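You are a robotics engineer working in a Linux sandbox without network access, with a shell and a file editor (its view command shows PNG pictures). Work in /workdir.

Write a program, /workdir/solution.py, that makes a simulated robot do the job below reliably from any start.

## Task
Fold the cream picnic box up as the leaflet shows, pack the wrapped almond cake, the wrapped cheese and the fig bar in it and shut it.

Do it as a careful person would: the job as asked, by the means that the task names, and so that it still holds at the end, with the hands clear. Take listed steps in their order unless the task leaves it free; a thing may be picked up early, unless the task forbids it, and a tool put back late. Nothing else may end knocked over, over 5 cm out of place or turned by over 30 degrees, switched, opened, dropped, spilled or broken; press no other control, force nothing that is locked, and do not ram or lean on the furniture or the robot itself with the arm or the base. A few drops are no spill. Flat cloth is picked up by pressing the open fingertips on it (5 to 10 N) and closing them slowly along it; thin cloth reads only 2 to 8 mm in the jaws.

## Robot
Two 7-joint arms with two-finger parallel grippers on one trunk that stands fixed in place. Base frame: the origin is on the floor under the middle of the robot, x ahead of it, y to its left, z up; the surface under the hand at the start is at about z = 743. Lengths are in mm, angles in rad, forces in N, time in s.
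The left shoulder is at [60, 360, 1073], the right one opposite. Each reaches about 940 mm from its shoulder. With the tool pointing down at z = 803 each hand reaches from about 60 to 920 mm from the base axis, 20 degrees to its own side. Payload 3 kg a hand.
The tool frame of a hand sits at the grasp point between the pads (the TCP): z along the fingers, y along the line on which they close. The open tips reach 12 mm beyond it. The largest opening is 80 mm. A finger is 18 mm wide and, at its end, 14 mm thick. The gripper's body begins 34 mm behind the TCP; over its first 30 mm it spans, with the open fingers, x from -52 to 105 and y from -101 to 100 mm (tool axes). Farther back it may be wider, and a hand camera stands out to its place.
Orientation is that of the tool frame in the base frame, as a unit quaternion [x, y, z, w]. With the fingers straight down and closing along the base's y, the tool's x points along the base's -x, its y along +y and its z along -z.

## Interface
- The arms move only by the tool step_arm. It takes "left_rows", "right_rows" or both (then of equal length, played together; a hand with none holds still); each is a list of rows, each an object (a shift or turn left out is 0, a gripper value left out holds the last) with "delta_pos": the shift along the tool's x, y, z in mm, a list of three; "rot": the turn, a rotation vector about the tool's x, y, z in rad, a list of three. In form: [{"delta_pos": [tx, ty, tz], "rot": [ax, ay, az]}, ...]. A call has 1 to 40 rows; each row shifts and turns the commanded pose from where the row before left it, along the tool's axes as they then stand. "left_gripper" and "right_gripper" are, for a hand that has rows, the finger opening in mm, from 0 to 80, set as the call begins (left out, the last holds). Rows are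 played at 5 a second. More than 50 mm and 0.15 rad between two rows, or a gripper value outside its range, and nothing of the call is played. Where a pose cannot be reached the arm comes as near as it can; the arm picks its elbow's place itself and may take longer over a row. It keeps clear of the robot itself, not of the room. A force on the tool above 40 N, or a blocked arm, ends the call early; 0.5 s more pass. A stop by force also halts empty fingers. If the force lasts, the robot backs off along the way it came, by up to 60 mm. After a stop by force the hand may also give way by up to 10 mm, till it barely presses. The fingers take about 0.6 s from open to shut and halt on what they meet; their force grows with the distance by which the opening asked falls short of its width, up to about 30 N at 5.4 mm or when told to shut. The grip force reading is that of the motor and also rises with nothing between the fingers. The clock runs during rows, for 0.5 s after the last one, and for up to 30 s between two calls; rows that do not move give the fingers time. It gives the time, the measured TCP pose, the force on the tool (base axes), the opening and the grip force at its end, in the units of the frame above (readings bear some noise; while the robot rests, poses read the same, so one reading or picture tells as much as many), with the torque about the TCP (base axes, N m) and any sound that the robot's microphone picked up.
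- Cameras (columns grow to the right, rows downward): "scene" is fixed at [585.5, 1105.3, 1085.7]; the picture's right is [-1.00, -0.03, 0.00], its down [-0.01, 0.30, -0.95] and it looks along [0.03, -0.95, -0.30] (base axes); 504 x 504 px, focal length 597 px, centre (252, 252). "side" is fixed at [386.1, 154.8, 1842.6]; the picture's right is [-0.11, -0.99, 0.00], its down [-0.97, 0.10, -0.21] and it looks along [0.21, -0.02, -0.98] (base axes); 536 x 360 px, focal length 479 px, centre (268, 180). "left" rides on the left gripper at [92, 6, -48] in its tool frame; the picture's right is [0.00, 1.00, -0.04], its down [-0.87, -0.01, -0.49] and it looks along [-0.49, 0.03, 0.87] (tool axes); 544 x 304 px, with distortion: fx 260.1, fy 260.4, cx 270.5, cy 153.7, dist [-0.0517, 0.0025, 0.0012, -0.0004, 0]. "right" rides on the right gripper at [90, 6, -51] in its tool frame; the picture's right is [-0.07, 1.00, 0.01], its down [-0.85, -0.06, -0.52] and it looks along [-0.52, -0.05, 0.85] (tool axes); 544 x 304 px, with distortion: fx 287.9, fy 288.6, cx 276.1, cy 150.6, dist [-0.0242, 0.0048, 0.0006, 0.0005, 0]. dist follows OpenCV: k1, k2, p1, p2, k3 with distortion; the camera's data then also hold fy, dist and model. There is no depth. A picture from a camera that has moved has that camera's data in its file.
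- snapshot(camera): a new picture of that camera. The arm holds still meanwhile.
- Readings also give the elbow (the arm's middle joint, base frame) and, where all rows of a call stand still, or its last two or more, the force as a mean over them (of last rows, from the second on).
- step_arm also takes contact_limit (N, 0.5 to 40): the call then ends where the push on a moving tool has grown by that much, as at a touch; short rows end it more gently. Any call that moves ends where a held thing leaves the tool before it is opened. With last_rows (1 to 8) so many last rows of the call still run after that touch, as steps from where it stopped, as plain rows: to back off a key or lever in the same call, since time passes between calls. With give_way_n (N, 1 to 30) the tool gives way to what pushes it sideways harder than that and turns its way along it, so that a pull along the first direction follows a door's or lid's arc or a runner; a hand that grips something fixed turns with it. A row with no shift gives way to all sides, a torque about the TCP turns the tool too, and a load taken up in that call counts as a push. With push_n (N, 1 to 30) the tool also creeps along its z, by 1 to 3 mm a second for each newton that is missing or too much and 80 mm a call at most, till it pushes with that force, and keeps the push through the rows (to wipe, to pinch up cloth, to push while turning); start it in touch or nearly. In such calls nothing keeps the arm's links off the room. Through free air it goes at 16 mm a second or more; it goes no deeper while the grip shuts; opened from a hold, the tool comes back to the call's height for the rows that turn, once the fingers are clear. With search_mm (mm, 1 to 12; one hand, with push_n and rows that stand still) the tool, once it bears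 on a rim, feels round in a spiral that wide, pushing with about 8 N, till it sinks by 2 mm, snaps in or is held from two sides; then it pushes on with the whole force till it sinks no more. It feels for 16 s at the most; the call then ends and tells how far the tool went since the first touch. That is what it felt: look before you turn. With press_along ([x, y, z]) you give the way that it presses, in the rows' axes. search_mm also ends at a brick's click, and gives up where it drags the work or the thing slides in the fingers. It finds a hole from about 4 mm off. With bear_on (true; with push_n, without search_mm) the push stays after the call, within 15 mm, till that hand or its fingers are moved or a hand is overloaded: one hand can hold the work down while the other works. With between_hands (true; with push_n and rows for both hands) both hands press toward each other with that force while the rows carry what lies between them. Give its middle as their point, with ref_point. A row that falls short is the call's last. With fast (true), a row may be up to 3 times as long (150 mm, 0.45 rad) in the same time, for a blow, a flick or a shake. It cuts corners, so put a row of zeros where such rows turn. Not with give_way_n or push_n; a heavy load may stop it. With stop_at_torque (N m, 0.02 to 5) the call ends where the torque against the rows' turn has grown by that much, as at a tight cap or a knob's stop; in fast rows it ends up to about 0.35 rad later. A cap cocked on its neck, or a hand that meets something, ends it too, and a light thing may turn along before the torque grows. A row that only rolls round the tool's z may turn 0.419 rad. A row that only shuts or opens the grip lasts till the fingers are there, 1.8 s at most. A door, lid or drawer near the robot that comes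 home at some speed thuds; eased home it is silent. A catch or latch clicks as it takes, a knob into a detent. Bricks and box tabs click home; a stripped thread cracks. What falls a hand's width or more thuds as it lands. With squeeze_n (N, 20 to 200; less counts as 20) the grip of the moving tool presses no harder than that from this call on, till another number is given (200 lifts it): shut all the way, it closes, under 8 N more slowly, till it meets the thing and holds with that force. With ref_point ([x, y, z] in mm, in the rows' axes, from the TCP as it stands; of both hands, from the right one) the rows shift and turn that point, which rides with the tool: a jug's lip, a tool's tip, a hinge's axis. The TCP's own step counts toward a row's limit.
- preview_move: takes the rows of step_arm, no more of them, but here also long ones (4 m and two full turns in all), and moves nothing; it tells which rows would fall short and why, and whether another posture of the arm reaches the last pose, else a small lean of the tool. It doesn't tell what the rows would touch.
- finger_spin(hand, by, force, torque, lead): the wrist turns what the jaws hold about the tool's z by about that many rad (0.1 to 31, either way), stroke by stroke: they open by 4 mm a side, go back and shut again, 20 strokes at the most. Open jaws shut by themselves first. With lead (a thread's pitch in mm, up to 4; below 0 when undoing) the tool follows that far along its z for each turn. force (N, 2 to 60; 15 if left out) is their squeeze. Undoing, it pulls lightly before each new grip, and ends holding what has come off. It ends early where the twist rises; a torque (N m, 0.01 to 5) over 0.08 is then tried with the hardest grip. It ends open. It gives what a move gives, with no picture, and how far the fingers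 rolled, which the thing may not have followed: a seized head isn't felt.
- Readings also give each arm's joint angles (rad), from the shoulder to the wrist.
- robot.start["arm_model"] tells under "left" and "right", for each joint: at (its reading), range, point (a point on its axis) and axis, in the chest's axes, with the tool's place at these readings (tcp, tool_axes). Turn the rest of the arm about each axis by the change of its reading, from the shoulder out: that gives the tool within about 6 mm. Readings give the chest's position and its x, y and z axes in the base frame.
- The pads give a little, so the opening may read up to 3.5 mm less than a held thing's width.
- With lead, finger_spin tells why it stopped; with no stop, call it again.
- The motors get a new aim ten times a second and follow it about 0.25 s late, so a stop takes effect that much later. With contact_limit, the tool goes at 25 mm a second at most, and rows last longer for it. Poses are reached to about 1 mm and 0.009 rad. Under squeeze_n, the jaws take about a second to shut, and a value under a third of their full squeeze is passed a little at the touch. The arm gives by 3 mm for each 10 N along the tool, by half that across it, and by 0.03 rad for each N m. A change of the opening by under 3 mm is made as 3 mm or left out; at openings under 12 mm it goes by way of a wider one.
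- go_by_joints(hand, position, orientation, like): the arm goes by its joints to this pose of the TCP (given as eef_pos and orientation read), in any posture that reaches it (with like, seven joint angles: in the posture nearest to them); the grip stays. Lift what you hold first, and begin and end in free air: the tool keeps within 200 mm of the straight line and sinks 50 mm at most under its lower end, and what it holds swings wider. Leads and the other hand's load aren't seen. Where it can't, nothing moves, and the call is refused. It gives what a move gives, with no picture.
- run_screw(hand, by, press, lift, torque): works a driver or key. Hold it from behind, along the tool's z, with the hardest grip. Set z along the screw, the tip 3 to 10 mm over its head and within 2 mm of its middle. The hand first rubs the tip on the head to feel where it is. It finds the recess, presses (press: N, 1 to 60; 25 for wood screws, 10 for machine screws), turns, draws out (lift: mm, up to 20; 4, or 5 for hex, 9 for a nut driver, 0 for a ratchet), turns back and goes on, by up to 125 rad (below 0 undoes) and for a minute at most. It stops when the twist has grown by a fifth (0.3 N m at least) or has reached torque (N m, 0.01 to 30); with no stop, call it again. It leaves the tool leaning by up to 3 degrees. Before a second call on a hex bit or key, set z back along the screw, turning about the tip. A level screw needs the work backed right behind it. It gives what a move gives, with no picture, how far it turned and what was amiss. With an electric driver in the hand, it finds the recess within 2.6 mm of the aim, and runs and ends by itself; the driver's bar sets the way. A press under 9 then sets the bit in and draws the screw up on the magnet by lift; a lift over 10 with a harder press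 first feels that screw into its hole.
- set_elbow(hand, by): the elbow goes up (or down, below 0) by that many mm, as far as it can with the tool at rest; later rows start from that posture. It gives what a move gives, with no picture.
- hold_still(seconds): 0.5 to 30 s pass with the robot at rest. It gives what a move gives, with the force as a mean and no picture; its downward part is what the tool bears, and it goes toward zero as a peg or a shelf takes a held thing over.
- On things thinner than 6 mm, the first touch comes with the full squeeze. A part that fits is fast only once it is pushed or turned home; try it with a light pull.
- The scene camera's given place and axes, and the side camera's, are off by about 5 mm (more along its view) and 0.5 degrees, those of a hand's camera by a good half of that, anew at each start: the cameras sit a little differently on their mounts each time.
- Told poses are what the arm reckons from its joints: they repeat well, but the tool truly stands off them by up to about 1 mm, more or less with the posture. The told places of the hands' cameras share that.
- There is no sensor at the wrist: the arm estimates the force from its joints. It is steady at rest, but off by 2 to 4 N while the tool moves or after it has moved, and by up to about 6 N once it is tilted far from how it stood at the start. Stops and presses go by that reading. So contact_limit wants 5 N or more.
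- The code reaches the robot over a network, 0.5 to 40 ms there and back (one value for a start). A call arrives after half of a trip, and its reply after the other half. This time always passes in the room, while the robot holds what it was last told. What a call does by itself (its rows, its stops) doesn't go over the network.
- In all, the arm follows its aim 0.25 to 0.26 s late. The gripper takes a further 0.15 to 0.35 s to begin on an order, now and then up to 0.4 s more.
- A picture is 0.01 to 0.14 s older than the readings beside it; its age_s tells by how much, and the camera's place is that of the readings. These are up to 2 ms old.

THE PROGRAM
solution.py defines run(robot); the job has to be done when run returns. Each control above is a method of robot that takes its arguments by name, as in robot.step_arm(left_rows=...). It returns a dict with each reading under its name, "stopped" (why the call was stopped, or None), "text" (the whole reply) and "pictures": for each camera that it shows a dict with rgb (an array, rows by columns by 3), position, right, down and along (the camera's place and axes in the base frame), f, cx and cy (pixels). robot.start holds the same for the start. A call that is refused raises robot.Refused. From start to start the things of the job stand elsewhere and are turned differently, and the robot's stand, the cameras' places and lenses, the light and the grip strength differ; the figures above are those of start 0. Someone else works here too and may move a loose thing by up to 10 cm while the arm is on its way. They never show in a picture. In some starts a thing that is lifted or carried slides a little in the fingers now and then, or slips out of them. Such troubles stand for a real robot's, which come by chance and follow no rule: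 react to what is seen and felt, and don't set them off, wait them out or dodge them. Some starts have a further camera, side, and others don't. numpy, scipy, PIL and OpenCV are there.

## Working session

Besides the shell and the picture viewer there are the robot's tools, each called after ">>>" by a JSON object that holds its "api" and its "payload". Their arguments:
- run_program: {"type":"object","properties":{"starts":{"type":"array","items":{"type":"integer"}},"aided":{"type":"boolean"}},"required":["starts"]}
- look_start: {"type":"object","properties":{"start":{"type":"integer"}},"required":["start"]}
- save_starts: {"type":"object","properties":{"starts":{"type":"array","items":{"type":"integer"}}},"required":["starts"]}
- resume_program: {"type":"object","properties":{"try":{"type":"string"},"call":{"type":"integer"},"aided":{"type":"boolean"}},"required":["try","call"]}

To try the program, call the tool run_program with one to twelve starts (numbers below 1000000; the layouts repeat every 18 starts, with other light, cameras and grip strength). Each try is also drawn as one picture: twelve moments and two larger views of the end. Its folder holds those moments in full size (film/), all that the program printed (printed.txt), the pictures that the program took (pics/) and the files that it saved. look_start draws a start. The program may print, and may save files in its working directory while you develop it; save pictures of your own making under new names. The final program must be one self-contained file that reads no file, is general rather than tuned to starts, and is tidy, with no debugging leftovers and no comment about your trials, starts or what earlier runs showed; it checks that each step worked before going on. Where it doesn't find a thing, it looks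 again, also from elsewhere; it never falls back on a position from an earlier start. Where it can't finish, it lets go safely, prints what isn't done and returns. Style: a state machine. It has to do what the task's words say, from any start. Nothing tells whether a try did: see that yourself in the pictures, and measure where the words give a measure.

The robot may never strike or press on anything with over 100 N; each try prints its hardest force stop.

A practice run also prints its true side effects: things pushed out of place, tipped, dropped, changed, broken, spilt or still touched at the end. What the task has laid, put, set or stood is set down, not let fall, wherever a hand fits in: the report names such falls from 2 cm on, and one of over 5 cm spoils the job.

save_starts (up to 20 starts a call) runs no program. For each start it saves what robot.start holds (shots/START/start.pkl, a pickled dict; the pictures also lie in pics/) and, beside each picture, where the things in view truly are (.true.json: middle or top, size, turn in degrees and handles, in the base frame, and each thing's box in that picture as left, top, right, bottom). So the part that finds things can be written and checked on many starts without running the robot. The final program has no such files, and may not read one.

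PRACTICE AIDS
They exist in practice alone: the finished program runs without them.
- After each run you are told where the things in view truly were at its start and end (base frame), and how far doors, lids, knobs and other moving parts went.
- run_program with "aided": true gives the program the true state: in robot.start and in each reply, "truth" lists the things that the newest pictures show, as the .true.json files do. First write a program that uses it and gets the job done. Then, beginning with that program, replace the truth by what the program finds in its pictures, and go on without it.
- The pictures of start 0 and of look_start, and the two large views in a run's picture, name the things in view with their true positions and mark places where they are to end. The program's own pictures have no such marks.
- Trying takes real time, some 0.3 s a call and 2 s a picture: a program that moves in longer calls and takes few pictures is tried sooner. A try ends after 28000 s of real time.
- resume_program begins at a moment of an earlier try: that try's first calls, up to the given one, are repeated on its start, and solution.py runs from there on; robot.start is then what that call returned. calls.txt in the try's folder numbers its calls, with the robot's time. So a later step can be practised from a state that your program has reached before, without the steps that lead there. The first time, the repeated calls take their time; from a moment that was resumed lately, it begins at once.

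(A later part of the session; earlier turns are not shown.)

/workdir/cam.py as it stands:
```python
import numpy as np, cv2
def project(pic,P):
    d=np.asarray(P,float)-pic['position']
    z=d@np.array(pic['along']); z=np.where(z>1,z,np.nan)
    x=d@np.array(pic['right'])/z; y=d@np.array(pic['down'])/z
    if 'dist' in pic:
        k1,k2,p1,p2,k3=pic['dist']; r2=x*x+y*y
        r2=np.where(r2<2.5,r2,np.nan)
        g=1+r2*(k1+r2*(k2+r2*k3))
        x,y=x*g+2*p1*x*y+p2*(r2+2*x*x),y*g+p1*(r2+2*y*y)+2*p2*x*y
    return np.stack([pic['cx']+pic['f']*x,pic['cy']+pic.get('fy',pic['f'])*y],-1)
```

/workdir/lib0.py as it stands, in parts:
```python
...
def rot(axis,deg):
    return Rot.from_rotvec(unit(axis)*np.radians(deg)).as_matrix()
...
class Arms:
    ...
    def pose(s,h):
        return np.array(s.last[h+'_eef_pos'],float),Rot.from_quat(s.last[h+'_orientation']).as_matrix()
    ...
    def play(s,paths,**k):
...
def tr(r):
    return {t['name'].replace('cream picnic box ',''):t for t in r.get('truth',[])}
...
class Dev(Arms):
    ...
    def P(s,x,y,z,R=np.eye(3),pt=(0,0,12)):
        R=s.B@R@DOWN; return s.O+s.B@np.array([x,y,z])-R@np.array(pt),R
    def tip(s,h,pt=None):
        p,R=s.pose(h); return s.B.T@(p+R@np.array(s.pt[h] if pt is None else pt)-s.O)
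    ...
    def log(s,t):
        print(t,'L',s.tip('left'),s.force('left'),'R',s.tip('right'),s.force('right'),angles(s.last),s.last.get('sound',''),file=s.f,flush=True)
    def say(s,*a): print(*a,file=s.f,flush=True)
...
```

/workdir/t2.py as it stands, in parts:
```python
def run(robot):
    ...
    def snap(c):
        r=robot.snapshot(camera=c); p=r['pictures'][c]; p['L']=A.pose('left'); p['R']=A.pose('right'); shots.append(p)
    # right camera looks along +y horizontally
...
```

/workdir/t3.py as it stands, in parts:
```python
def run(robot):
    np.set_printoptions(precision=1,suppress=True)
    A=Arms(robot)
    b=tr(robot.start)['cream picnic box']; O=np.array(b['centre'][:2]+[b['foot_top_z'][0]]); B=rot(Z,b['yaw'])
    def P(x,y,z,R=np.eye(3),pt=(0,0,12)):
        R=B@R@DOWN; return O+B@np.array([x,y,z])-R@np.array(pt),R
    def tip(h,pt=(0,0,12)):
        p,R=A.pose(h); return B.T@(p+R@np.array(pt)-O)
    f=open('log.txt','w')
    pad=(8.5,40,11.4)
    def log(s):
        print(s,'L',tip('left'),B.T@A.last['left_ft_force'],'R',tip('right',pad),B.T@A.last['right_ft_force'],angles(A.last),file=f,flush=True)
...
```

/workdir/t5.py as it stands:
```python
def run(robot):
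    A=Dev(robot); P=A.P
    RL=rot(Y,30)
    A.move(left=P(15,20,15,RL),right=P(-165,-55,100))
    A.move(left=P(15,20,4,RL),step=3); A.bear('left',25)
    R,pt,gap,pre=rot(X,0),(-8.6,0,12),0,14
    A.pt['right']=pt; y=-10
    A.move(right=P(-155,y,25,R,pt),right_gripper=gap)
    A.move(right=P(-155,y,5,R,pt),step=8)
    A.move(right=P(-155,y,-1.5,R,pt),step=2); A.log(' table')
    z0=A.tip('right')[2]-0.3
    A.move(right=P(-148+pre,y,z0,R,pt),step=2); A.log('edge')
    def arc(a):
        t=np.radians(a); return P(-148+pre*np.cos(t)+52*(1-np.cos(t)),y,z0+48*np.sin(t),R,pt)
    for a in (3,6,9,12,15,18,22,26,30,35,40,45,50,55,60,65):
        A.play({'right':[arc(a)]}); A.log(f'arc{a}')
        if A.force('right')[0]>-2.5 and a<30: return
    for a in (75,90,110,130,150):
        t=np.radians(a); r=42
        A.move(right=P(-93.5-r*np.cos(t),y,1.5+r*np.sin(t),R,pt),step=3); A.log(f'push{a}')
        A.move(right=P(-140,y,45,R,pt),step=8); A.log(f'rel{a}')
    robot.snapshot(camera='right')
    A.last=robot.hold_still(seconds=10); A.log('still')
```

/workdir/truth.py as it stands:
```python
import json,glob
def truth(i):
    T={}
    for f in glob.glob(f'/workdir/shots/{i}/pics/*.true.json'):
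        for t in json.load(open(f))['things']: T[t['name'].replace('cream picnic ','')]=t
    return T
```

>>> {"api": "run_program", "payload": {"starts": [3], "aided": true}}

```text
start 3: the program ran to its end; ended at 17 s after 12 calls; force stops 0; side effects: wj box is still touched; picture: runs/010_start3/film.png
truly, at the start (base frame, mm): cream picnic box middle [482.0, 212.0, 741.0], turned 6.0 degrees; wrapped almond cake middle [440.0, -116.0, 760.0], turned -125.0 degrees; cream picnic box inside top [482.0, 214.0, 742.0], turned 6.0 degrees; wrapped cheese middle [520.0, -169.0, 758.0], turned -46.0 degrees; fig bar middle [561.0, -233.0, 757.0], turned -134.0 degrees; picnic serving board middle [510.0, -172.0, 744.0], turned 50.0 degrees; cream picnic box back wall middle [469.0, 339.0, 741.0], turned to -0.0 degrees (shut 90.0, open 0.0); cream picnic box right back ear middle [591.0, 351.0, 741.0], turned to 0.0 degrees (shut 90.0, open 0.0); cream picnic box right side middle [603.0, 225.0, 741.0], turned to 0.0 degrees (shut 90.0, open 0.0); cream picnic box left back ear middle [348.0, 326.0, 741.0], turned to 0.0 degrees (shut 90.0, open 0.0); cream picnic box lid middle [457.0, 460.0, 741.0], turned to 0.0 degrees (shut 90.0, open 0.0); cream picnic box left side middle [360.0, 200.0, 741.0], turned to 0.0 degrees (shut 90.0, open 0.0); cream picnic box right lid wing middle [568.0, 475.0, 741.0], turned to 0.0 degrees (shut 90.0, open 0.0); cream picnic box front wall middle [495.0, 86.0, 741.0], turned to -0.0 degrees (shut 90.0, open 0.0); cream picnic box inner wall middle [500.0, 29.0, 741.0], turned to 0.0 degrees (shut 90.0, open 0.0); cream picnic box right front ear middle [616.0, 98.0, 741.0], turned to -0.0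 degrees (shut 90.0, open 0.0)
truly, at the end (base frame, mm): cream picnic box middle [490.0, 213.0, 741.0], turned 6.0 degrees; wrapped almond cake middle [440.0, -116.0, 760.0], turned -125.0 degrees; cream picnic box inside top [489.0, 215.0, 742.0], turned 6.0 degrees; wrapped cheese middle [520.0, -169.0, 758.0], turned -46.0 degrees; fig bar middle [561.0, -233.0, 757.0], turned -134.0 degrees; cream picnic box left side middle [368.0, 200.0, 741.0], turned to 0.4 degrees (shut 90.0, open 0.0); cream picnic box right side middle [611.0, 226.0, 741.0], turned to 0.0 degrees (shut 90.0, open 0.0); cream picnic box back wall middle [476.0, 340.0, 741.0], turned to 0.0 degrees (shut 90.0, open 0.0); cream picnic box left front ear middle [381.0, 74.0, 741.0], turned to 0.0 degrees (shut 90.0, open 0.0); cream picnic box left back ear middle [355.0, 326.0, 741.0], turned to 0.0 degrees (shut 90.0, open 0.0); cream picnic box front wall middle [503.0, 86.0, 741.0], turned to 0.0 degrees (shut 90.0, open 0.0); cream picnic box right back ear middle [598.0, 352.0, 741.0], turned to 0.0 degrees (shut 90.0, open 0.0); cream picnic box wall top middle [506.0, 58.0, 741.0], turned to -0.0 degrees (shut 90.0, open 0.0); cream picnic box right front ear middle [624.0, 99.0, 741.0], turned to 0.0 degrees (shut 90.0, open 0.0); cream picnic box inner wall middle [509.0, 29.0, 741.0], turned to -0.0 degrees (shut 90.0, open 0.0); cream picnic box lid middle [464.0, 461.0, 741.0], turned to -0.0 degrees (shut 90.0, open 0.0)
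truly, parts that move: cream picnic box back wall turns from 90 (shut) to 0 (open) degrees: -0 at the start, -0 to -0 on the way, 0 at the end; cream picnic box right back ear turns from 90 (shut) to 0 (open) degrees: 0 at the start, 0 to 0 on the way, 0 at the end; cream picnic box right side turns from 90 (shut) to 0 (open) degrees: 0 at the start, 0 to 0 on the way, 0 at the end; cream picnic box left back ear turns from 90 (shut) to 0 (open) degrees: 0 at the start, 0 to 0 on the way, 0 at the end; cream picnic box lid turns from 90 (shut) to 0 (open) degrees: 0 at the start, 0 to 0 on the way, -0 at the end; cream picnic box left side turns from 90 (shut) to 0 (open) degrees: 0 at the start, 0 to 5.7 on the way, 0.4 at the end; cream picnic box right lid wing turns from 90 (shut) to 0 (open) degrees: 0 at the start, 0 to 0 on the way, 0 at the end; cream picnic box front wall turns from 90 (shut) to 0 (open) degrees: -0 at the start, -0 to -0 on the way, 0 at the end
```

```bash
cd /workdir; cat $(ls -d runs/* | tail -1)/log.txt | cut -c1-200
```

```text
 table L [15.5 20.3  7.1] [-7.9  2.2 23.6] R [-155.5  -10.1    0.4] [-1.2  0.4  0.7]  | [482.0, 212.0, 741.0] 6.0 tilt 0 
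edge L [20.7 19.6  6.9] [ 3.3  1.9 25.1] R [-140.7   -9.9    0.3] [-15.5  -0.3   0.8]  | [489.0, 213.0, 741.0] 6.0 tilt 0 
arc3 L [21.5 19.3  7. ] [ 4.4  1.7 25.1] R [-140.3   -9.9    0.6] [-14.3   0.1  -1.6]  | [489.0, 213.0, 741.0] 6.0 tilt 0 
arc6 L [21.5 19.3  7. ] [ 4.7  0.  24.5] R [-140.1  -10.1    3. ] [-13.5   0.4  -2.1] L=3 | [489.0, 213.0, 741.0] 6.0 tilt 0 
arc9 L [21.6 19.2  7. ] [ 4.7 -0.1 24.8] R [-139.9  -10.     5.4] [-12.4   0.5  -2.6] L=6 | [489.0, 213.0, 741.0] 6.0 tilt 0 
arc12 L [21.6 19.3  7. ] [ 4.6 -0.6 25.9] R [-138.4   -9.3    7.9] [-3.9  1.  -2. ] L=1 | [490.0, 213.0, 741.0] 6.0 tilt 0 
arc15 L [21.6 19.2  7. ] [ 4.3  0.  25. ] R [-132.6  -10.1   12.3] [-0.8  0.8 -0.8]  | [490.0, 213.0, 741.0] 6.0 tilt 0 
```

```bash
cd /workdir; python3 - <<'E'
s=open('t5.py').read()
s=s.replace("RL=rot(Y,30)","RL=rot(X,-42)@rot(Z,90)").replace("P(15,20,15,RL)","P(10,40,15,RL)").replace("P(15,20,4,RL)","P(10,40,5,RL)")
s=s.replace("rot(X,0),(-8.6,0,12),0,14","rot(Y,-2.8)@rot(Z,90),(0,40,12),80,11").replace("y=-10","y=-45").replace("P(-165,-55,100)","P(-165,-100,100)")
open('t5.py','w').write(s)
E
cat lib0.py t5.py > solution.py
```

```text
(no output)
```

>>> {"api": "run_program", "payload": {"starts": [3], "aided": true}}

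```text
start 3: the program ran to its end; ended at 69 s after 35 calls; force stops 0; side effects: wj box is still touched; picture: runs/011_start3/film.png
truly, at the start (base frame, mm): cream picnic box middle [482.0, 212.0, 741.0], turned 6.0 degrees; wrapped almond cake middle [440.0, -116.0, 760.0], turned -125.0 degrees; cream picnic box inside top [482.0, 214.0, 742.0], turned 6.0 degrees; wrapped cheese middle [520.0, -169.0, 758.0], turned -46.0 degrees; fig bar middle [561.0, -233.0, 757.0], turned -134.0 degrees; picnic serving board middle [510.0, -172.0, 744.0], turned 50.0 degrees; cream picnic box back wall middle [469.0, 339.0, 741.0], turned to -0.0 degrees (shut 90.0, open 0.0); cream picnic box right back ear middle [591.0, 351.0, 741.0], turned to 0.0 degrees (shut 90.0, open 0.0); cream picnic box right side middle [603.0, 225.0, 741.0], turned to 0.0 degrees (shut 90.0, open 0.0); cream picnic box left back ear middle [348.0, 326.0, 741.0], turned to 0.0 degrees (shut 90.0, open 0.0); cream picnic box lid middle [457.0, 460.0, 741.0], turned to 0.0 degrees (shut 90.0, open 0.0); cream picnic box left side middle [360.0, 200.0, 741.0], turned to 0.0 degrees (shut 90.0, open 0.0); cream picnic box right lid wing middle [568.0, 475.0, 741.0], turned to 0.0 degrees (shut 90.0, open 0.0); cream picnic box front wall middle [495.0, 86.0, 741.0], turned to -0.0 degrees (shut 90.0, open 0.0); cream picnic box inner wall middle [500.0, 29.0, 741.0], turned to 0.0 degrees (shut 90.0, open 0.0); cream picnic box right front ear middle [616.0, 98.0, 741.0], turned to -0.0 degrees (shut 90.0, open 0.0)
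truly, at the end (base frame, mm): cream picnic box middle [486.0, 214.0, 741.0], turned 7.0 degrees; wrapped almond cake middle [440.0, -116.0, 760.0], turned -125.0 degrees; cream picnic box inside top [486.0, 216.0, 742.0], turned 7.0 degrees; wrapped cheese middle [520.0, -169.0, 758.0], turned -46.0 degrees; fig bar middle [561.0, -233.0, 757.0], turned -134.0 degrees; cream picnic box left side middle [365.0, 200.0, 745.0], turned to 10.5 degrees (shut 90.0, open 0.0); cream picnic box back wall middle [471.0, 341.0, 741.0], turned to 0.0 degrees (shut 90.0, open 0.0); cream picnic box left front ear middle [381.0, 73.0, 745.0], turned to 0.0 degrees (shut 90.0, open 0.0); cream picnic box right side middle [608.0, 229.0, 741.0], turned to 0.0 degrees (shut 90.0, open 0.0); cream picnic box right back ear middle [593.0, 355.0, 741.0], turned to 0.0 degrees (shut 90.0, open 0.0); cream picnic box front wall middle [501.0, 88.0, 741.0], turned to 0.0 degrees (shut 90.0, open 0.0); cream picnic box left back ear middle [351.0, 326.0, 745.0], turned to 0.0 degrees (shut 90.0, open 0.0); cream picnic box wall top middle [505.0, 59.0, 741.0], turned to -0.0 degrees (shut 90.0, open 0.0); cream picnic box inner wall middle [508.0, 31.0, 741.0], turned to -0.0 degrees (shut 90.0, open 0.0); cream picnic box lid middle [457.0, 462.0, 741.0], turned to -0.0 degrees (shut 90.0, open 0.0); cream picnic box right front ear middle [622.0, 102.0, 741.0], turned to 0.0 degrees (shut 90.0, open 0.0)
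truly, parts that move: cream picnic box back wall turns from 90 (shut) to 0 (open) degrees: -0 at the start, -0 to -0 on the way, 0 at the end; cream picnic box right back ear turns from 90 (shut) to 0 (open) degrees: 0 at the start, 0 to 0 on the way, 0 at the end; cream picnic box right side turns from 90 (shut) to 0 (open) degrees: 0 at the start, 0 to 0 on the way, 0 at the end; cream picnic box left back ear turns from 90 (shut) to 0 (open) degrees: 0 at the start, 0 to 0 on the way, 0 at the end; cream picnic box lid turns from 90 (shut) to 0 (open) degrees: 0 at the start, 0 to 0 on the way, -0 at the end; cream picnic box left side turns from 90 (shut) to 0 (open) degrees: 0 at the start, 0 to 30 on the way, 10.5 at the end; cream picnic box right lid wing turns from 90 (shut) to 0 (open) degrees: 0 at the start, 0 to 0 on the way, 0 at the end; cream picnic box front wall turns from 90 (shut) to 0 (open) degrees: -0 at the start, -0 to -0 on the way, 0 at the end
```

```bash
cd /workdir; cat $(ls -d runs/* | tail -1)/log.txt | cut -c1-200
```

```text
 table L [10.7 39.6  8.5] [-4.9 -1.9 24.3] R [-155.5  -44.6    0.9] [ 0.3 -1.6  3.1]  | [482.0, 212.0, 741.0] 6.0 tilt 0 
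edge L [13.3 41.   8.3] [ 2.9 -0.8 22.9] R [-143.4  -45.2    1. ] [-14.6  -4.5   2.2]  | [485.0, 214.0, 741.0] 6.0 tilt 0 
arc3 L [13.9 41.2  8.3] [ 4.5 -0.2 22.4] R [-142.5  -45.3    1.3] [-12.9  -3.3  -1.6]  | [486.0, 214.0, 741.0] 7.0 tilt 0 
arc6 L [13.8 41.3  8.3] [ 2.   1.3 26. ] R [-142.2  -45.3    3.5] [-11.9  -3.5  -1.9] L=3 | [486.0, 214.0, 741.0] 7.0 tilt 0 
arc9 L [13.8 41.3  8.3] [ 2.6  1.3 25.8] R [-141.8  -45.4    6.1] [-11.6  -2.5  -3.3] L=6 | [486.0, 214.0, 741.0] 7.0 tilt 0 
arc12 L [13.9 41.3  8.3] [ 2.5  1.4 25.9] R [-141.5  -45.4    8.5] [-10.4  -2.2  -3.9] L=8 | [486.0, 214.0, 741.0] 7.0 tilt 0 
arc15 L [14.  41.3  8.3] [ 2.6  1.3 26. ] R [-141.3  -45.5   10.3] [-9.8 -1.7 -4.3] L=10 | [486.0, 214.0, 741.0] 7.0 tilt 0 
arc18 L [14.  41.3  8.3] [ 3.   1.3 25.9] R [-140.8  -45.5   12.6] [-10.1  -1.5  -4.6] L=13 | [486.0, 214.0, 741.0] 7.0 tilt 0 
arc22 L [14.1 41.3  8.3] [ 3.6  0.3 25.5] R [-139.6  -45.7   15.8] [-11.5  -1.7  -4.4] L=17 | [487.0, 214.0, 741.0] 7.0 tilt 0 
arc26 L [14.2 41.3  8.3] [ 3.7 -0.5 26.2] R [-138.6  -45.8   18.9] [-11.5  -1.7  -3.4] L=21 | [487.0, 214.0, 741.0] 7.0 tilt 0 
arc30 L [14.3 41.3  8.3] [ 4.  -0.5 26. ] R [-137.3  -45.8   22.4] [-11.6  -0.8  -2.3] L=25 | [487.0, 214.0, 741.0] 7.0 tilt 0 
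arc35 L [14.3 41.3  8.3] [ 4.2 -0.7 25.6] R [-134.9  -45.8   26.4] [-12.2  -1.6  -1. ] L=30 | [487.0, 214.0, 741.0] 7.0 tilt 0 
arc40 L [14.5 41.3  8.4] [ 3.7 -0.8 26.3] R [-128.2  -45.    31.5] [-1.4  1.  -1. ] L=10 | [487.0, 214.0, 741.0] 7.0 tilt 0 
arc45 L [14.5 41.3  8.4] [ 3.5 -0.8 23.6] R [-125.6  -44.9   34.8] [-0.9  0.6 -0.9] L=10 | [487.0, 214.0, 741.0] 7.0 tilt 0 
arc50 L [14.4 41.3  8.4] [ 3.2 -0.5 23.7] R [-123.1  -45.    37.6] [-1.2  0.6 -0.9] L=10 | [487.0, 214.0, 741.0] 7.0 tilt 0 
arc55 L [14.4 41.3  8.4] [ 3.7 -0.7 22.8] R [-120.1  -44.9   39.9] [-1.   0.1 -1.7] L=10 | [487.0, 214.0, 741.0] 7.0 tilt 0 
arc60 L [14.4 41.3  8.4] [ 3.7 -0.6 23. ] R [-116.7  -44.8   42.7] [-1.2  0.3 -1.6] L=10 | [487.0, 214.0, 741.0] 7.0 tilt 0 
arc65 L [14.4 41.3  8.4] [ 3.2 -0.3 23.4] R [-114.   -45.2   44.4] [-1.7  0.1 -1.5] L=10 | [487.0, 214.0, 741.0] 7.0 tilt 0 
push75 L [14.4 41.3  8.4] [ 3.1 -0.6 23.7] R [-105.   -44.9   42.2] [-2.2  0.5 -1.6] L=10 | [487.0, 214.0, 741.0] 7.0 tilt 0 
rel75 L [14.4 41.3  8.4] [ 3.2 -0.6 23.8] R [-140.1  -45.3   44.6] [-0.4 -0.4 -1.5] L=10 | [487.0, 214.0, 741.0] 7.0 tilt 0 
push90 L [14.3 41.3  8.4] [ 3.2 -0.6 23.3] R [-94.7 -44.9  44.2] [-1.1  0.3 -2.1] L=10 | [487.0, 214.0, 741.0] 7.0 tilt 0 
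rel90 L [14.3 41.3  8.4] [ 2.6  0.1 26.5] R [-140.   -45.2   45.4] [-1.1  0.2 -1.6] L=10 | [487.0, 214.0, 741.0] 7.0 tilt 0 
push110 L [14.2 41.3  8.4] [ 3.2 -0.5 23.9] R [-79.8 -45.1  42.3] [-0.7  0.2 -0.6] L=10 | [487.0, 214.0, 741.0] 7.0 tilt 0 
rel110 L [14.2 41.3  8.4] [ 2.6 -0.9 26.6] R [-140.7  -45.9   46.4] [-1.3  1.3 -1.7] L=10 | [487.0, 214.0, 741.0] 7.0 tilt 0 
push130 L [14.1 41.3  8.4] [ 3.  -0.6 23.9] R [-66.8 -45.4  35. ] [-0.7  0.8 -1.1] L=10 | [487.0, 214.0, 741.0] 7.0 tilt 0 
rel130 L [14.1 41.2  8.4] [ 3.1 -0.8 23.4] R [-141.3  -45.2   46.4] [-1.   0.  -0.6] L=10 | [487.0, 214.0, 741.0] 7.0 tilt 0 
push150 L [14.  41.3  8.4] [ 2.9 -0.5 23.5] R [-58.1 -45.3  24.2] [-1.4  0.4 -1.1] L=10 | [486.0, 214.0, 741.0] 7.0 tilt 0 
rel150 L [14.  41.3  8.4] [ 2.9 -0.4 23.7] R [-140.7  -45.    46.6] [-0.   0.5 -2.8] L=10 | [486.0, 214.0, 741.0] 7.0 tilt 0 
still L [13.8 41.4  8.4] [ 3.  -0.3 23.9] R [-140.9  -45.    46.7] [-0.2  0.7 -2.5] L=10 | [486.0, 214.0, 741.0] 7.0 tilt 0 
```

```bash
cd /workdir; cat > ortho_all.py <<'E'
import pickle,cv2,numpy as np,sys
from cam import *
from truth import *
ims=[]
for i in range(18):
    s=pickle.load(open(f'shots/{i}/start.pkl','rb')); z=truth(i)['box']['foot_top_z'][0]
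    xs=np.arange(1100,50,-3.); ys=np.arange(850,-550,-3.); YY,XX=np.meshgrid(ys,xs); P=np.stack([XX,YY,0*XX+z],-1)
    out=None
    for c in ('scene','side'):
        p=s['pictures'][c]; uv=np.nan_to_num(project(p,P),nan=-99).astype(np.float32)
        im=cv2.remap(p['rgb'],uv[...,0],uv[...,1],cv2.INTER_LINEAR)[:,:,::-1].copy()
        out=im if out is None else np.where(im.sum(-1,keepdims=True)>0,im,out)
    for x in range(200,1100,100):
        for y in range(-400,900,100): cv2.circle(out,(int((850-y)/3),int((1100-x)/3)),3 if (x,y)==(500,200) else 1,(0,0,255),-1)
    cv2.putText(out,str(i),(5,25),0,0.8,(0,255,255),2); ims.append(out)
ims+=[0*ims[0]]*2
cv2.imwrite('v/a.png',np.vstack([np.hstack(ims[4*r:4*r+4]) for r in range(5)]))
E
python3 ortho_all.py
```

```text
(no output)
```

View /workdir/v/a.png

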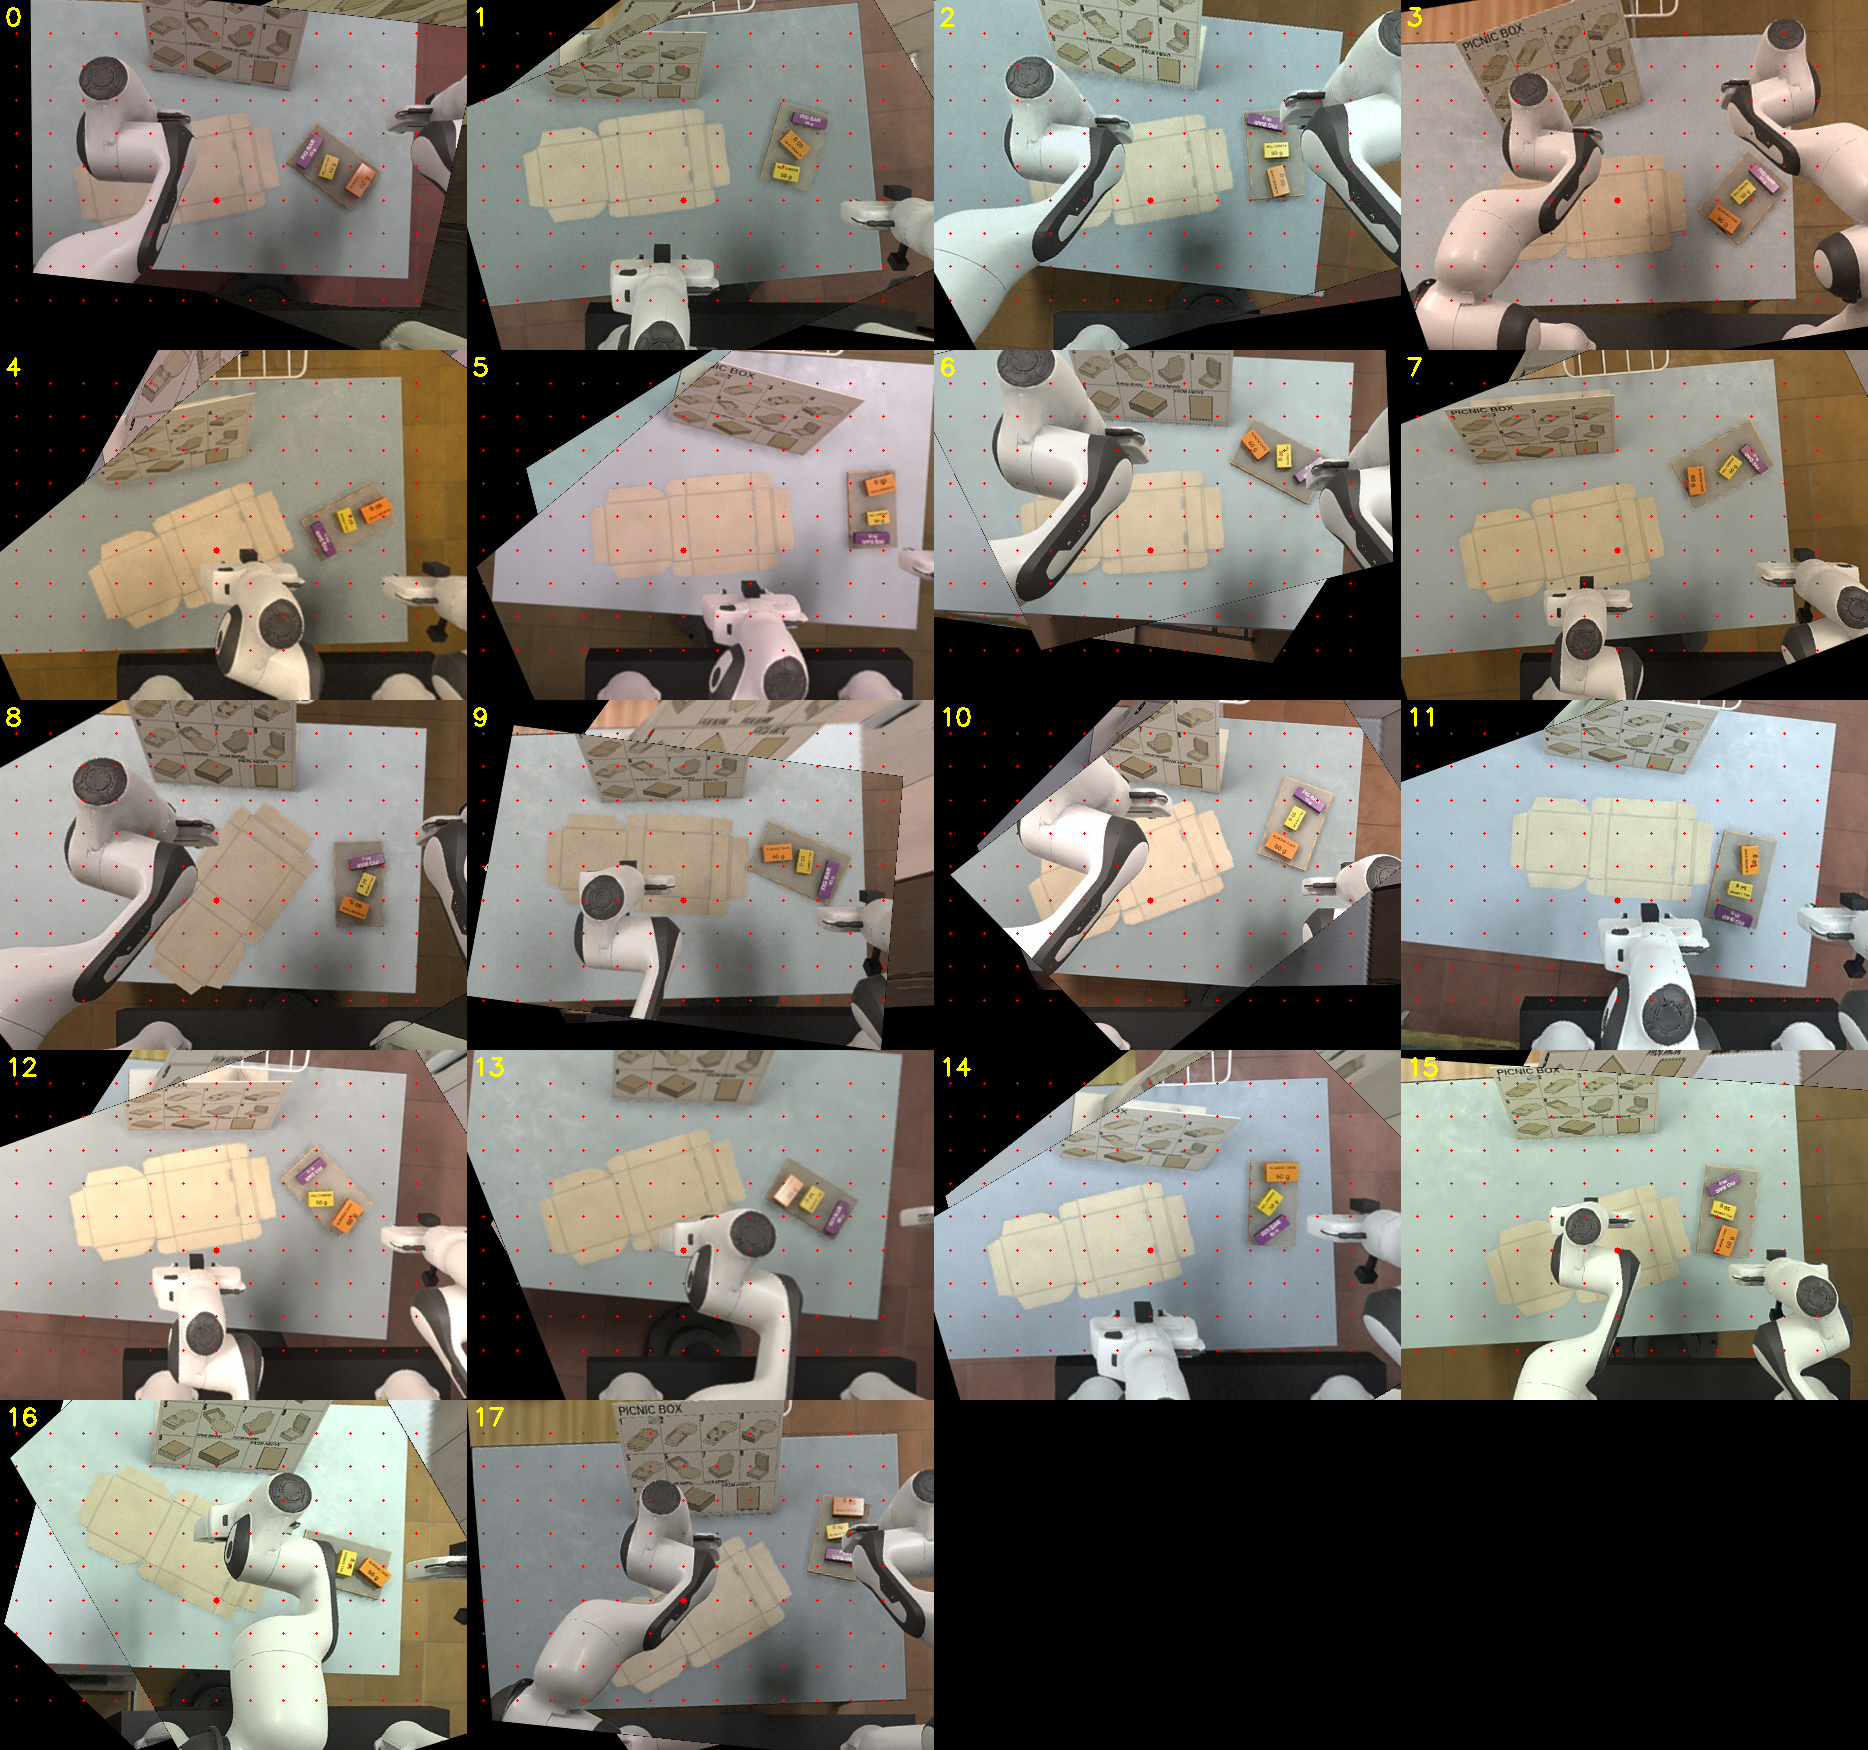

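>>> {"api": "save_starts", "payload": {"starts": [18,21,26,34,35,39,44,1001,1002,5003]}}

```text
shots/18: start.pkl, pics/000_scene.true.json, pics/000_right.true.json, pics/000_left.true.json, pics/000_side.true.json
shots/21: start.pkl, pics/000_scene.true.json, pics/000_right.true.json, pics/000_left.true.json, pics/000_side.true.json
shots/26: start.pkl, pics/000_scene.true.json, pics/000_right.true.json, pics/000_left.true.json, pics/000_side.true.json
shots/34: start.pkl, pics/000_scene.true.json, pics/000_right.true.json, pics/000_left.true.json, pics/000_side.true.json
shots/35: start.pkl, pics/000_scene.true.json, pics/000_right.true.json, pics/000_left.true.json, pics/000_side.true.json
shots/39: start.pkl, pics/000_scene.true.json, pics/000_right.true.json, pics/000_left.true.json, pics/000_side.true.json
shots/44: start.pkl, pics/000_scene.true.json, pics/000_right.true.json, pics/000_left.true.json, pics/000_side.true.json
shots/1001: start.pkl, pics/000_scene.true.json, pics/000_right.true.json, pics/000_left.true.json, pics/000_side.true.json
shots/1002: start.pkl, pics/000_scene.true.json, pics/000_right.true.json, pics/000_left.true.json, pics/000_side.true.json
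shots/5003: start.pkl, pics/000_scene.true.json, pics/000_right.true.json, pics/000_left.true.json, pics/000_side.true.json
```

```bash
cd /workdir; python3 -c "
from truth import *
import pickle
for i in [18, 21, 26, 34, 35, 39, 44, 1001, 1002, 5003]:
    T=truth(i); s=pickle.load(open(f'shots/{i}/start.pkl','rb'))
    b=T['box']; B=T.get('picnic serving board',{}); print(i,i%18,b['centre'],b['size'],b['yaw'],'| board',B.get('centre'),B.get('yaw'),'|',*[(T[n]['centre'][:2],T[n]['yaw']) for n in ['wrapped almond cake','wrapped cheese','fig bar'] if n in T],list(s['pictures']),s['pictures']['scene']['position'],s['pictures']['left']['rgb'].shape,s['pictures']['left']['f'])
"
```

```text
18 0 [586.0, 234.0, 744.0] [193.0, 203.0, 3.0] 11.0 | board [594.0, -148.0, 748.0] 143.0 | ([550.0, -223.0], -33.0) ([589.0, -130.0], -19.0) ([636.0, -75.0], -31.0) ['scene', 'right', 'left', 'side'] [  -8.3 1295.  1171.8] (304, 544, 3) 287.5
21 3 [482.0, 212.0, 741.0] [193.0, 203.0, 3.0] 6.0 | board None None | ([440.0, -116.0], -125.0) ([520.0, -169.0], -46.0) ([561.0, -233.0], -134.0) ['scene', 'right', 'left', 'side'] [ 446.3 -759.  1184.4] (304, 544, 3) 261.0
26 8 [568.0, 99.0, 734.0] [193.0, 203.0, 3.0] 54.0 | board [543.0, -235.0, 738.0] 91.0 | ([467.0, -218.0], 70.0) ([536.0, -253.0], 157.0) ([605.0, -256.0], 101.0) ['scene', 'right', 'left', 'side'] [  106.7 -1138.3  1137. ] (304, 544, 3) 234.4
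34 16 [630.0, 238.0, 744.0] [193.0, 203.0, 3.0] -27.0 | board [597.0, -168.0, 748.0] 165.0 | ([569.0, -249.0], -129.0) ([597.0, -168.0], -15.0) ([611.0, -111.0], 174.0) ['scene', 'right', 'left', 'side'] [ 344.6 1118.1 1111.4] (304, 544, 3) 237.5
35 17 [499.0, 102.0, 745.0] [193.0, 203.0, 3.0] 29.0 | board [689.0, -265.0, 749.0] -102.0 | ([771.0, -287.0], 87.0) ([701.0, -257.0], 98.0) ([628.0, -272.0], 82.0) ['scene', 'right', 'left', 'side'] [  88.7 -698.4 1264.9] (304, 544, 3) 255.2
39 3 [482.0, 213.0, 741.0] [193.0, 203.0, 3.0] 6.0 | board [510.0, -172.0, 744.0] 50.0 | ([440.0, -116.0], -125.0) ([520.0, -169.0], -46.0) ([561.0, -233.0], -134.0) ['scene', 'right', 'left', 'side'] [ -27.1  883.6 1219.8] (304, 544, 3) 275.6
44 8 [568.0, 99.0, 734.0] [193.0, 203.0, 3.0] 54.0 | board [543.0, -235.0, 738.0] 91.0 | ([467.0, -218.0], 70.0) ([536.0, -253.0], 157.0) ([605.0, -256.0], 101.0) ['scene', 'right', 'left', 'side'] [ 349.   890.2 1159.8] (304, 544, 3) 299.3
1001 11 [653.0, 129.0, 746.0] [193.0, 203.0, 3.0] -4.0 | board [565.0, -167.0, 750.0] -103.0 | ([628.0, -186.0], 3.0) ([541.0, -159.0], 78.0) ([461.0, -142.0], 71.0) ['scene', 'right', 'left', 'side'] [ 355.6  999.7 1078.3] (304, 544, 3) 284.2
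1002 12 [651.0, 251.0, 745.0] [193.0, 203.0, 3.0] 10.0 | board [671.0, -119.0, 749.0] 133.0 | ([603.0, -173.0], -34.0) ([654.0, -97.0], -88.0) ([735.0, -69.0], 129.0) ['scene', 'right', 'left', 'side'] [-176.1 1076.3 1433.6] (304, 544, 3) 270.7
5003 17 [499.0, 102.0, 745.0] [193.0, 203.0, 3.0] 29.0 | board [689.0, -265.0, 749.0] -102.0 | ([771.0, -287.0], 87.0) ([701.0, -257.0], 98.0) ([628.0, -272.0], 82.0) ['scene', 'right', 'left', 'side'] [ 160.7 -769.4 1162.9] (304, 544, 3) 288.9
```

```bash
cd /workdir
cat >> lib0.py <<'E'
    def path(s,h,pts,step=30,ang=0.12,**k):
        p0,R0=s.cmd[h]; out=[]
        for p,R in pts:
            rv=Rot.from_matrix(R0.T@R).as_rotvec()
            n=max(1,int(np.ceil(np.linalg.norm(p-p0)/step)),int(np.ceil(np.linalg.norm(rv)/ang)))
            out+=[(p0+(p-p0)*i/n,R0@Rot.from_rotvec(rv*i/n).as_matrix()) for i in range(1,n+1)]; p0,R0=p,R
        return s.play({h:out},**k)
    def trim(s,h,g=0.6):
        p,R=s.pose(h); p0,R0=s.cmd[h]; rv=Rot.from_matrix(R0.T@R).as_rotvec()
        if np.linalg.norm(p-p0)>3: s.say('OFF',h,p-p0,np.degrees(rv),s.last[h+'_joint angles'])
        s.cmd[h]=(p0+g*(p-p0),R0@Rot.from_rotvec(g*rv).as_matrix())
    def go(s,h,*pts,gap=None,step=40):
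        k={} if gap is None else {h+'_gripper':gap}
        s.path(h,pts,step=step,ang=0.14,**k); s.trim(h)
    def up(s,h,d):
        p,R=s.cmd[h]; return p+Z*d,R
    def grip(s,h,gap,**k):
        s.play({h:[s.cmd[h]]},**{h+'_gripper':gap},**k)
    def look(s,c='scene'):
        s.last={**s.last,**s.r.snapshot(camera=c)}
    def fine(s):
        T=tr(s.last); M={'left side':(-96.5,0),'right side':(96.5,0),'front wall':(0,-101.6),'back wall':(0,101.5)}
        m=[(0,0)]+[v for k,v in M.items() if k in T]; w=[T['cream picnic box']['centre'][:2]]+[T[k]['pivot'][:2] for k in M if k in T]
        m=np.array(m)@[1,1j]; w=np.array(w)@[1,1j]; y=T['cream picnic box']['yaw']
        if len(m)>2:
            d=(np.degrees(np.angle(np.sum((w-w.mean())*np.conj(m-m.mean()))))-y+180)%360-180; y+=np.clip(d,-.5,.5)
        o=w.mean()-np.exp(1j*np.radians(y))*m.mean(); s.O[:2]=o.real,o.imag; s.B=rot(Z,y)
sind=lambda a:np.sin(np.radians(a))
cosd=lambda a:np.cos(np.radians(a))
E
cat > t6.py <<'E'
PAD=(0,40,12)
def drag(A,x,y,yaw):
    P=A.P; R=np.eye(3)
    A.go('left',P(0,60,12,R)); A.path('left',[P(0,60,-2,R)],step=2); A.log('pressed')
    A.O[:2]=x,y; A.B=rot(Z,yaw)
    A.path('left',[P(0,60,-2,R)],step=6,ang=0.03); A.log('dragged')
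    A.go('left',P(0,60,80,R),step=15); A.fine()
def side(A,sg):
    P=A.P; h='left'; R=rot(Y,2.8*sg)@rot(Z,-90); pt=(0,40*sg,12); A.pt[h]=pt; y=45; pre=11
    A.go(h,P(sg*156,y,80,R,pt),P(sg*156,y,8,R,pt))
    A.path(h,[P(sg*156,y,-1.5,R,pt)],step=2); A.log('table')
    z0=A.tip(h)[2]-0.3
    A.path(h,[P(sg*(148-pre),y,z0,R,pt)],step=2); A.log('edge')
    arc=lambda a,r,dz:P(sg*(96.5+r*cosd(a)),y,z0+r*sind(a)+dz,R,pt)
    for b in (20,40,58):
        A.path(h,[arc(a,51.5-pre,0) for a in range(b-16,b+1,4)]); A.log(f'arc{b}')
    A.path(h,[P(sg*156,y,30,R,pt),P(sg*156,y,8,R,pt)],step=6); A.log('released')
    for b in (45,65,85):
        A.path(h,[arc(a,49,-11) for a in range(b-20,b+1,5)],step=5); A.log(f'push{b}')
    A.go(h,P(sg*135,y,40,R,pt),P(sg*135,y,80,R,pt),step=10); A.log('released')
def gripfold(A,sg,a0,a1):
    P=A.P; h='left'; A.pt[h]=(0,0,12)
    G=lambda a,r=25:P(sg*(96.5+r*cosd(a)),20,1.5+r*sind(a),rot(Y,sg*(90-a))@rot(Z,-90))
    A.go(h,G(a0,75),gap=50); A.go(h,G(a0),step=15); A.grip(h,0); A.log('gripped'); A.say(A.last['left_finger_gap'],A.last['left_gripper_force'])
    A.path(h,[G(a) for a in np.linspace(a0,a1,8)]); A.log(f'fold{a1}'); A.say(A.last['left_finger_gap'],A.last['left_moment'])
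    A.path(h,[G(a) for a in np.linspace(a1,a1-22,4)]); A.grip(h,50); A.log('open')
    A.go(h,G(a1-22,75)); A.fine()
def run(robot):
    A=Dev(robot); P=A.P
    drag(A,510,240,5)
    RH=rot(X,25)@rot(Z,-90)
    A.go('left',P(-116,45,90,rot(Z,-90))); A.look('side')
    RH=rot(X,18)@rot(Z,90)
    A.go('right',P(0,-50,100,RH),P(0,-50,14,RH)); A.path('right',[P(0,-50,-4,RH)],step=2); A.log('hold')
    side(A,-1); side(A,1)
    A.go('right',P(0,-50,60,RH),P(0,-280,160,RH),step=20); A.fine()
    gripfold(A,1,65,100); gripfold(A,1,80,110)
    gripfold(A,-1,65,110)
    A.last=robot.hold_still(seconds=10); A.log('still')
E
cat lib0.py t6.py > solution.py
cat > l.sh <<'E'
cd /workdir; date; d=$(ls -d runs/* | tail -1); echo $d; cut -c1-220 $d/log.txt
E
```

```text
(no output)
```

>>> {"api": "run_program", "payload": {"starts": [3], "aided": true}}

```text
start 3: the program ran to its end; ended at 106 s after 53 calls; force stops 2, the hardest at 40 N; side effects: none; picture: runs/013_start3/film.png
truly, at the start (base frame, mm): cream picnic box middle [482.0, 212.0, 741.0], turned 6.0 degrees; wrapped almond cake middle [440.0, -116.0, 760.0], turned -125.0 degrees; cream picnic box inside top [482.0, 214.0, 742.0], turned 6.0 degrees; wrapped cheese middle [520.0, -169.0, 758.0], turned -46.0 degrees; fig bar middle [561.0, -233.0, 757.0], turned -134.0 degrees; picnic serving board middle [510.0, -172.0, 744.0], turned 50.0 degrees; cream picnic box back wall middle [469.0, 339.0, 741.0], turned to -0.0 degrees (shut 90.0, open 0.0); cream picnic box right back ear middle [591.0, 351.0, 741.0], turned to 0.0 degrees (shut 90.0, open 0.0); cream picnic box right side middle [603.0, 225.0, 741.0], turned to 0.0 degrees (shut 90.0, open 0.0); cream picnic box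 left back ear middle [348.0, 326.0, 741.0], turned to 0.0 degrees (shut 90.0, open 0.0); cream picnic box lid middle [457.0, 460.0, 741.0], turned to 0.0 degrees (shut 90.0, open 0.0); cream picnic box left side middle [360.0, 200.0, 741.0], turned to 0.0 degrees (shut 90.0, open 0.0); cream picnic box right lid wing middle [568.0, 475.0, 741.0], turned to 0.0 degrees (shut 90.0, open 0.0); cream picnic box front wall middle [495.0, 86.0, 741.0], turned to -0.0 degrees (shut 90.0, open 0.0); cream picnic box inner wall middle [500.0, 29.0, 741.0], turned to 0.0 degrees (shut 90.0, open 0.0); cream picnic box right front ear middle [616.0, 98.0, 741.0], turned to -0.0 degrees (shut 90.0, open 0.0)
truly, at the end (base frame, mm): cream picnic box middle [500.0, 223.0, 741.0], turned 4.0 degrees; wrapped almond cake middle [440.0, -116.0, 760.0], turned -125.0 degrees; cream picnic box inside top [500.0, 225.0, 742.0], turned 4.0 degrees; wrapped cheese middle [520.0, -169.0, 758.0], turned -46.0 degrees; fig bar middle [561.0, -233.0, 757.0], turned -134.0 degrees; cream picnic box left side middle [378.0, 214.0, 741.0], turned to 0.0 degrees (shut 90.0, open 0.0); cream picnic box left back ear middle [369.0, 341.0, 741.0], turned to 0.0 degrees (shut 90.0, open 0.0); cream picnic box back wall middle [491.0, 350.0, 741.0], turned to -0.0 degrees (shut 90.0, open 0.0); cream picnic box left front ear middle [387.0, 87.0, 741.0], turned to 0.0 degrees (shut 90.0, open 0.0); cream picnic box front wall middle [509.0, 96.0, 741.0], turned to 0.0 degrees (shut 90.0, open 0.0); cream picnic box inner wall middle [513.0, 39.0, 741.0], turned to 0.0 degrees (shut 90.0, open 0.0); picnic serving board middle [510.0, -172.0, 744.0], turned 50.0 degrees; cream picnic box wall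 top middle [511.0, 67.0, 741.0], turned to 0.0 degrees (shut 90.0, open 0.0); cream picnic box right side middle [622.0, 232.0, 741.0], turned to 0.0 degrees (shut 90.0, open 0.0); cream picnic box left lid wing middle [370.0, 467.0, 741.0], turned to 0.0 degrees (shut 90.0, open 0.0); cream picnic box right back ear middle [613.0, 358.0, 741.0], turned to 0.0 degrees (shut 90.0, open 0.0)
truly, parts that move: cream picnic box back wall turns from 90 (shut) to 0 (open) degrees: -0 at the start, -0 to -0 on the way, -0 at the end; cream picnic box right back ear turns from 90 (shut) to 0 (open) degrees: 0 at the start, 0 to 0 on the way, 0 at the end; cream picnic box right side turns from 90 (shut) to 0 (open) degrees: 0 at the start, 0 to 0 on the way, 0 at the end; cream picnic box left back ear turns from 90 (shut) to 0 (open) degrees: 0 at the start, 0 to 0 on the way, 0 at the end; cream picnic box lid turns from 90 (shut) to 0 (open) degrees: 0 at the start, 0 to 0 on the way, 0 at the end; cream picnic box left side turns from 90 (shut) to 0 (open) degrees: 0 at the start, 0 to 0 on the way, 0 at the end; cream picnic box right lid wing turns from 90 (shut) to 0 (open) degrees: 0 at the start, 0 to 0 on the way, 0 at the end; cream picnic box front wall turns from 90 (shut) to 0 (open) degrees: -0 at the start, -0 to -0 on the way, 0 at the end
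STOP stopped in row 7 (left hand): the force on the tool passed its limit at 40 N (the readings
STOP stopped in row 5 (left hand): the force on the tool passed its limit at 40 N (the readings
```

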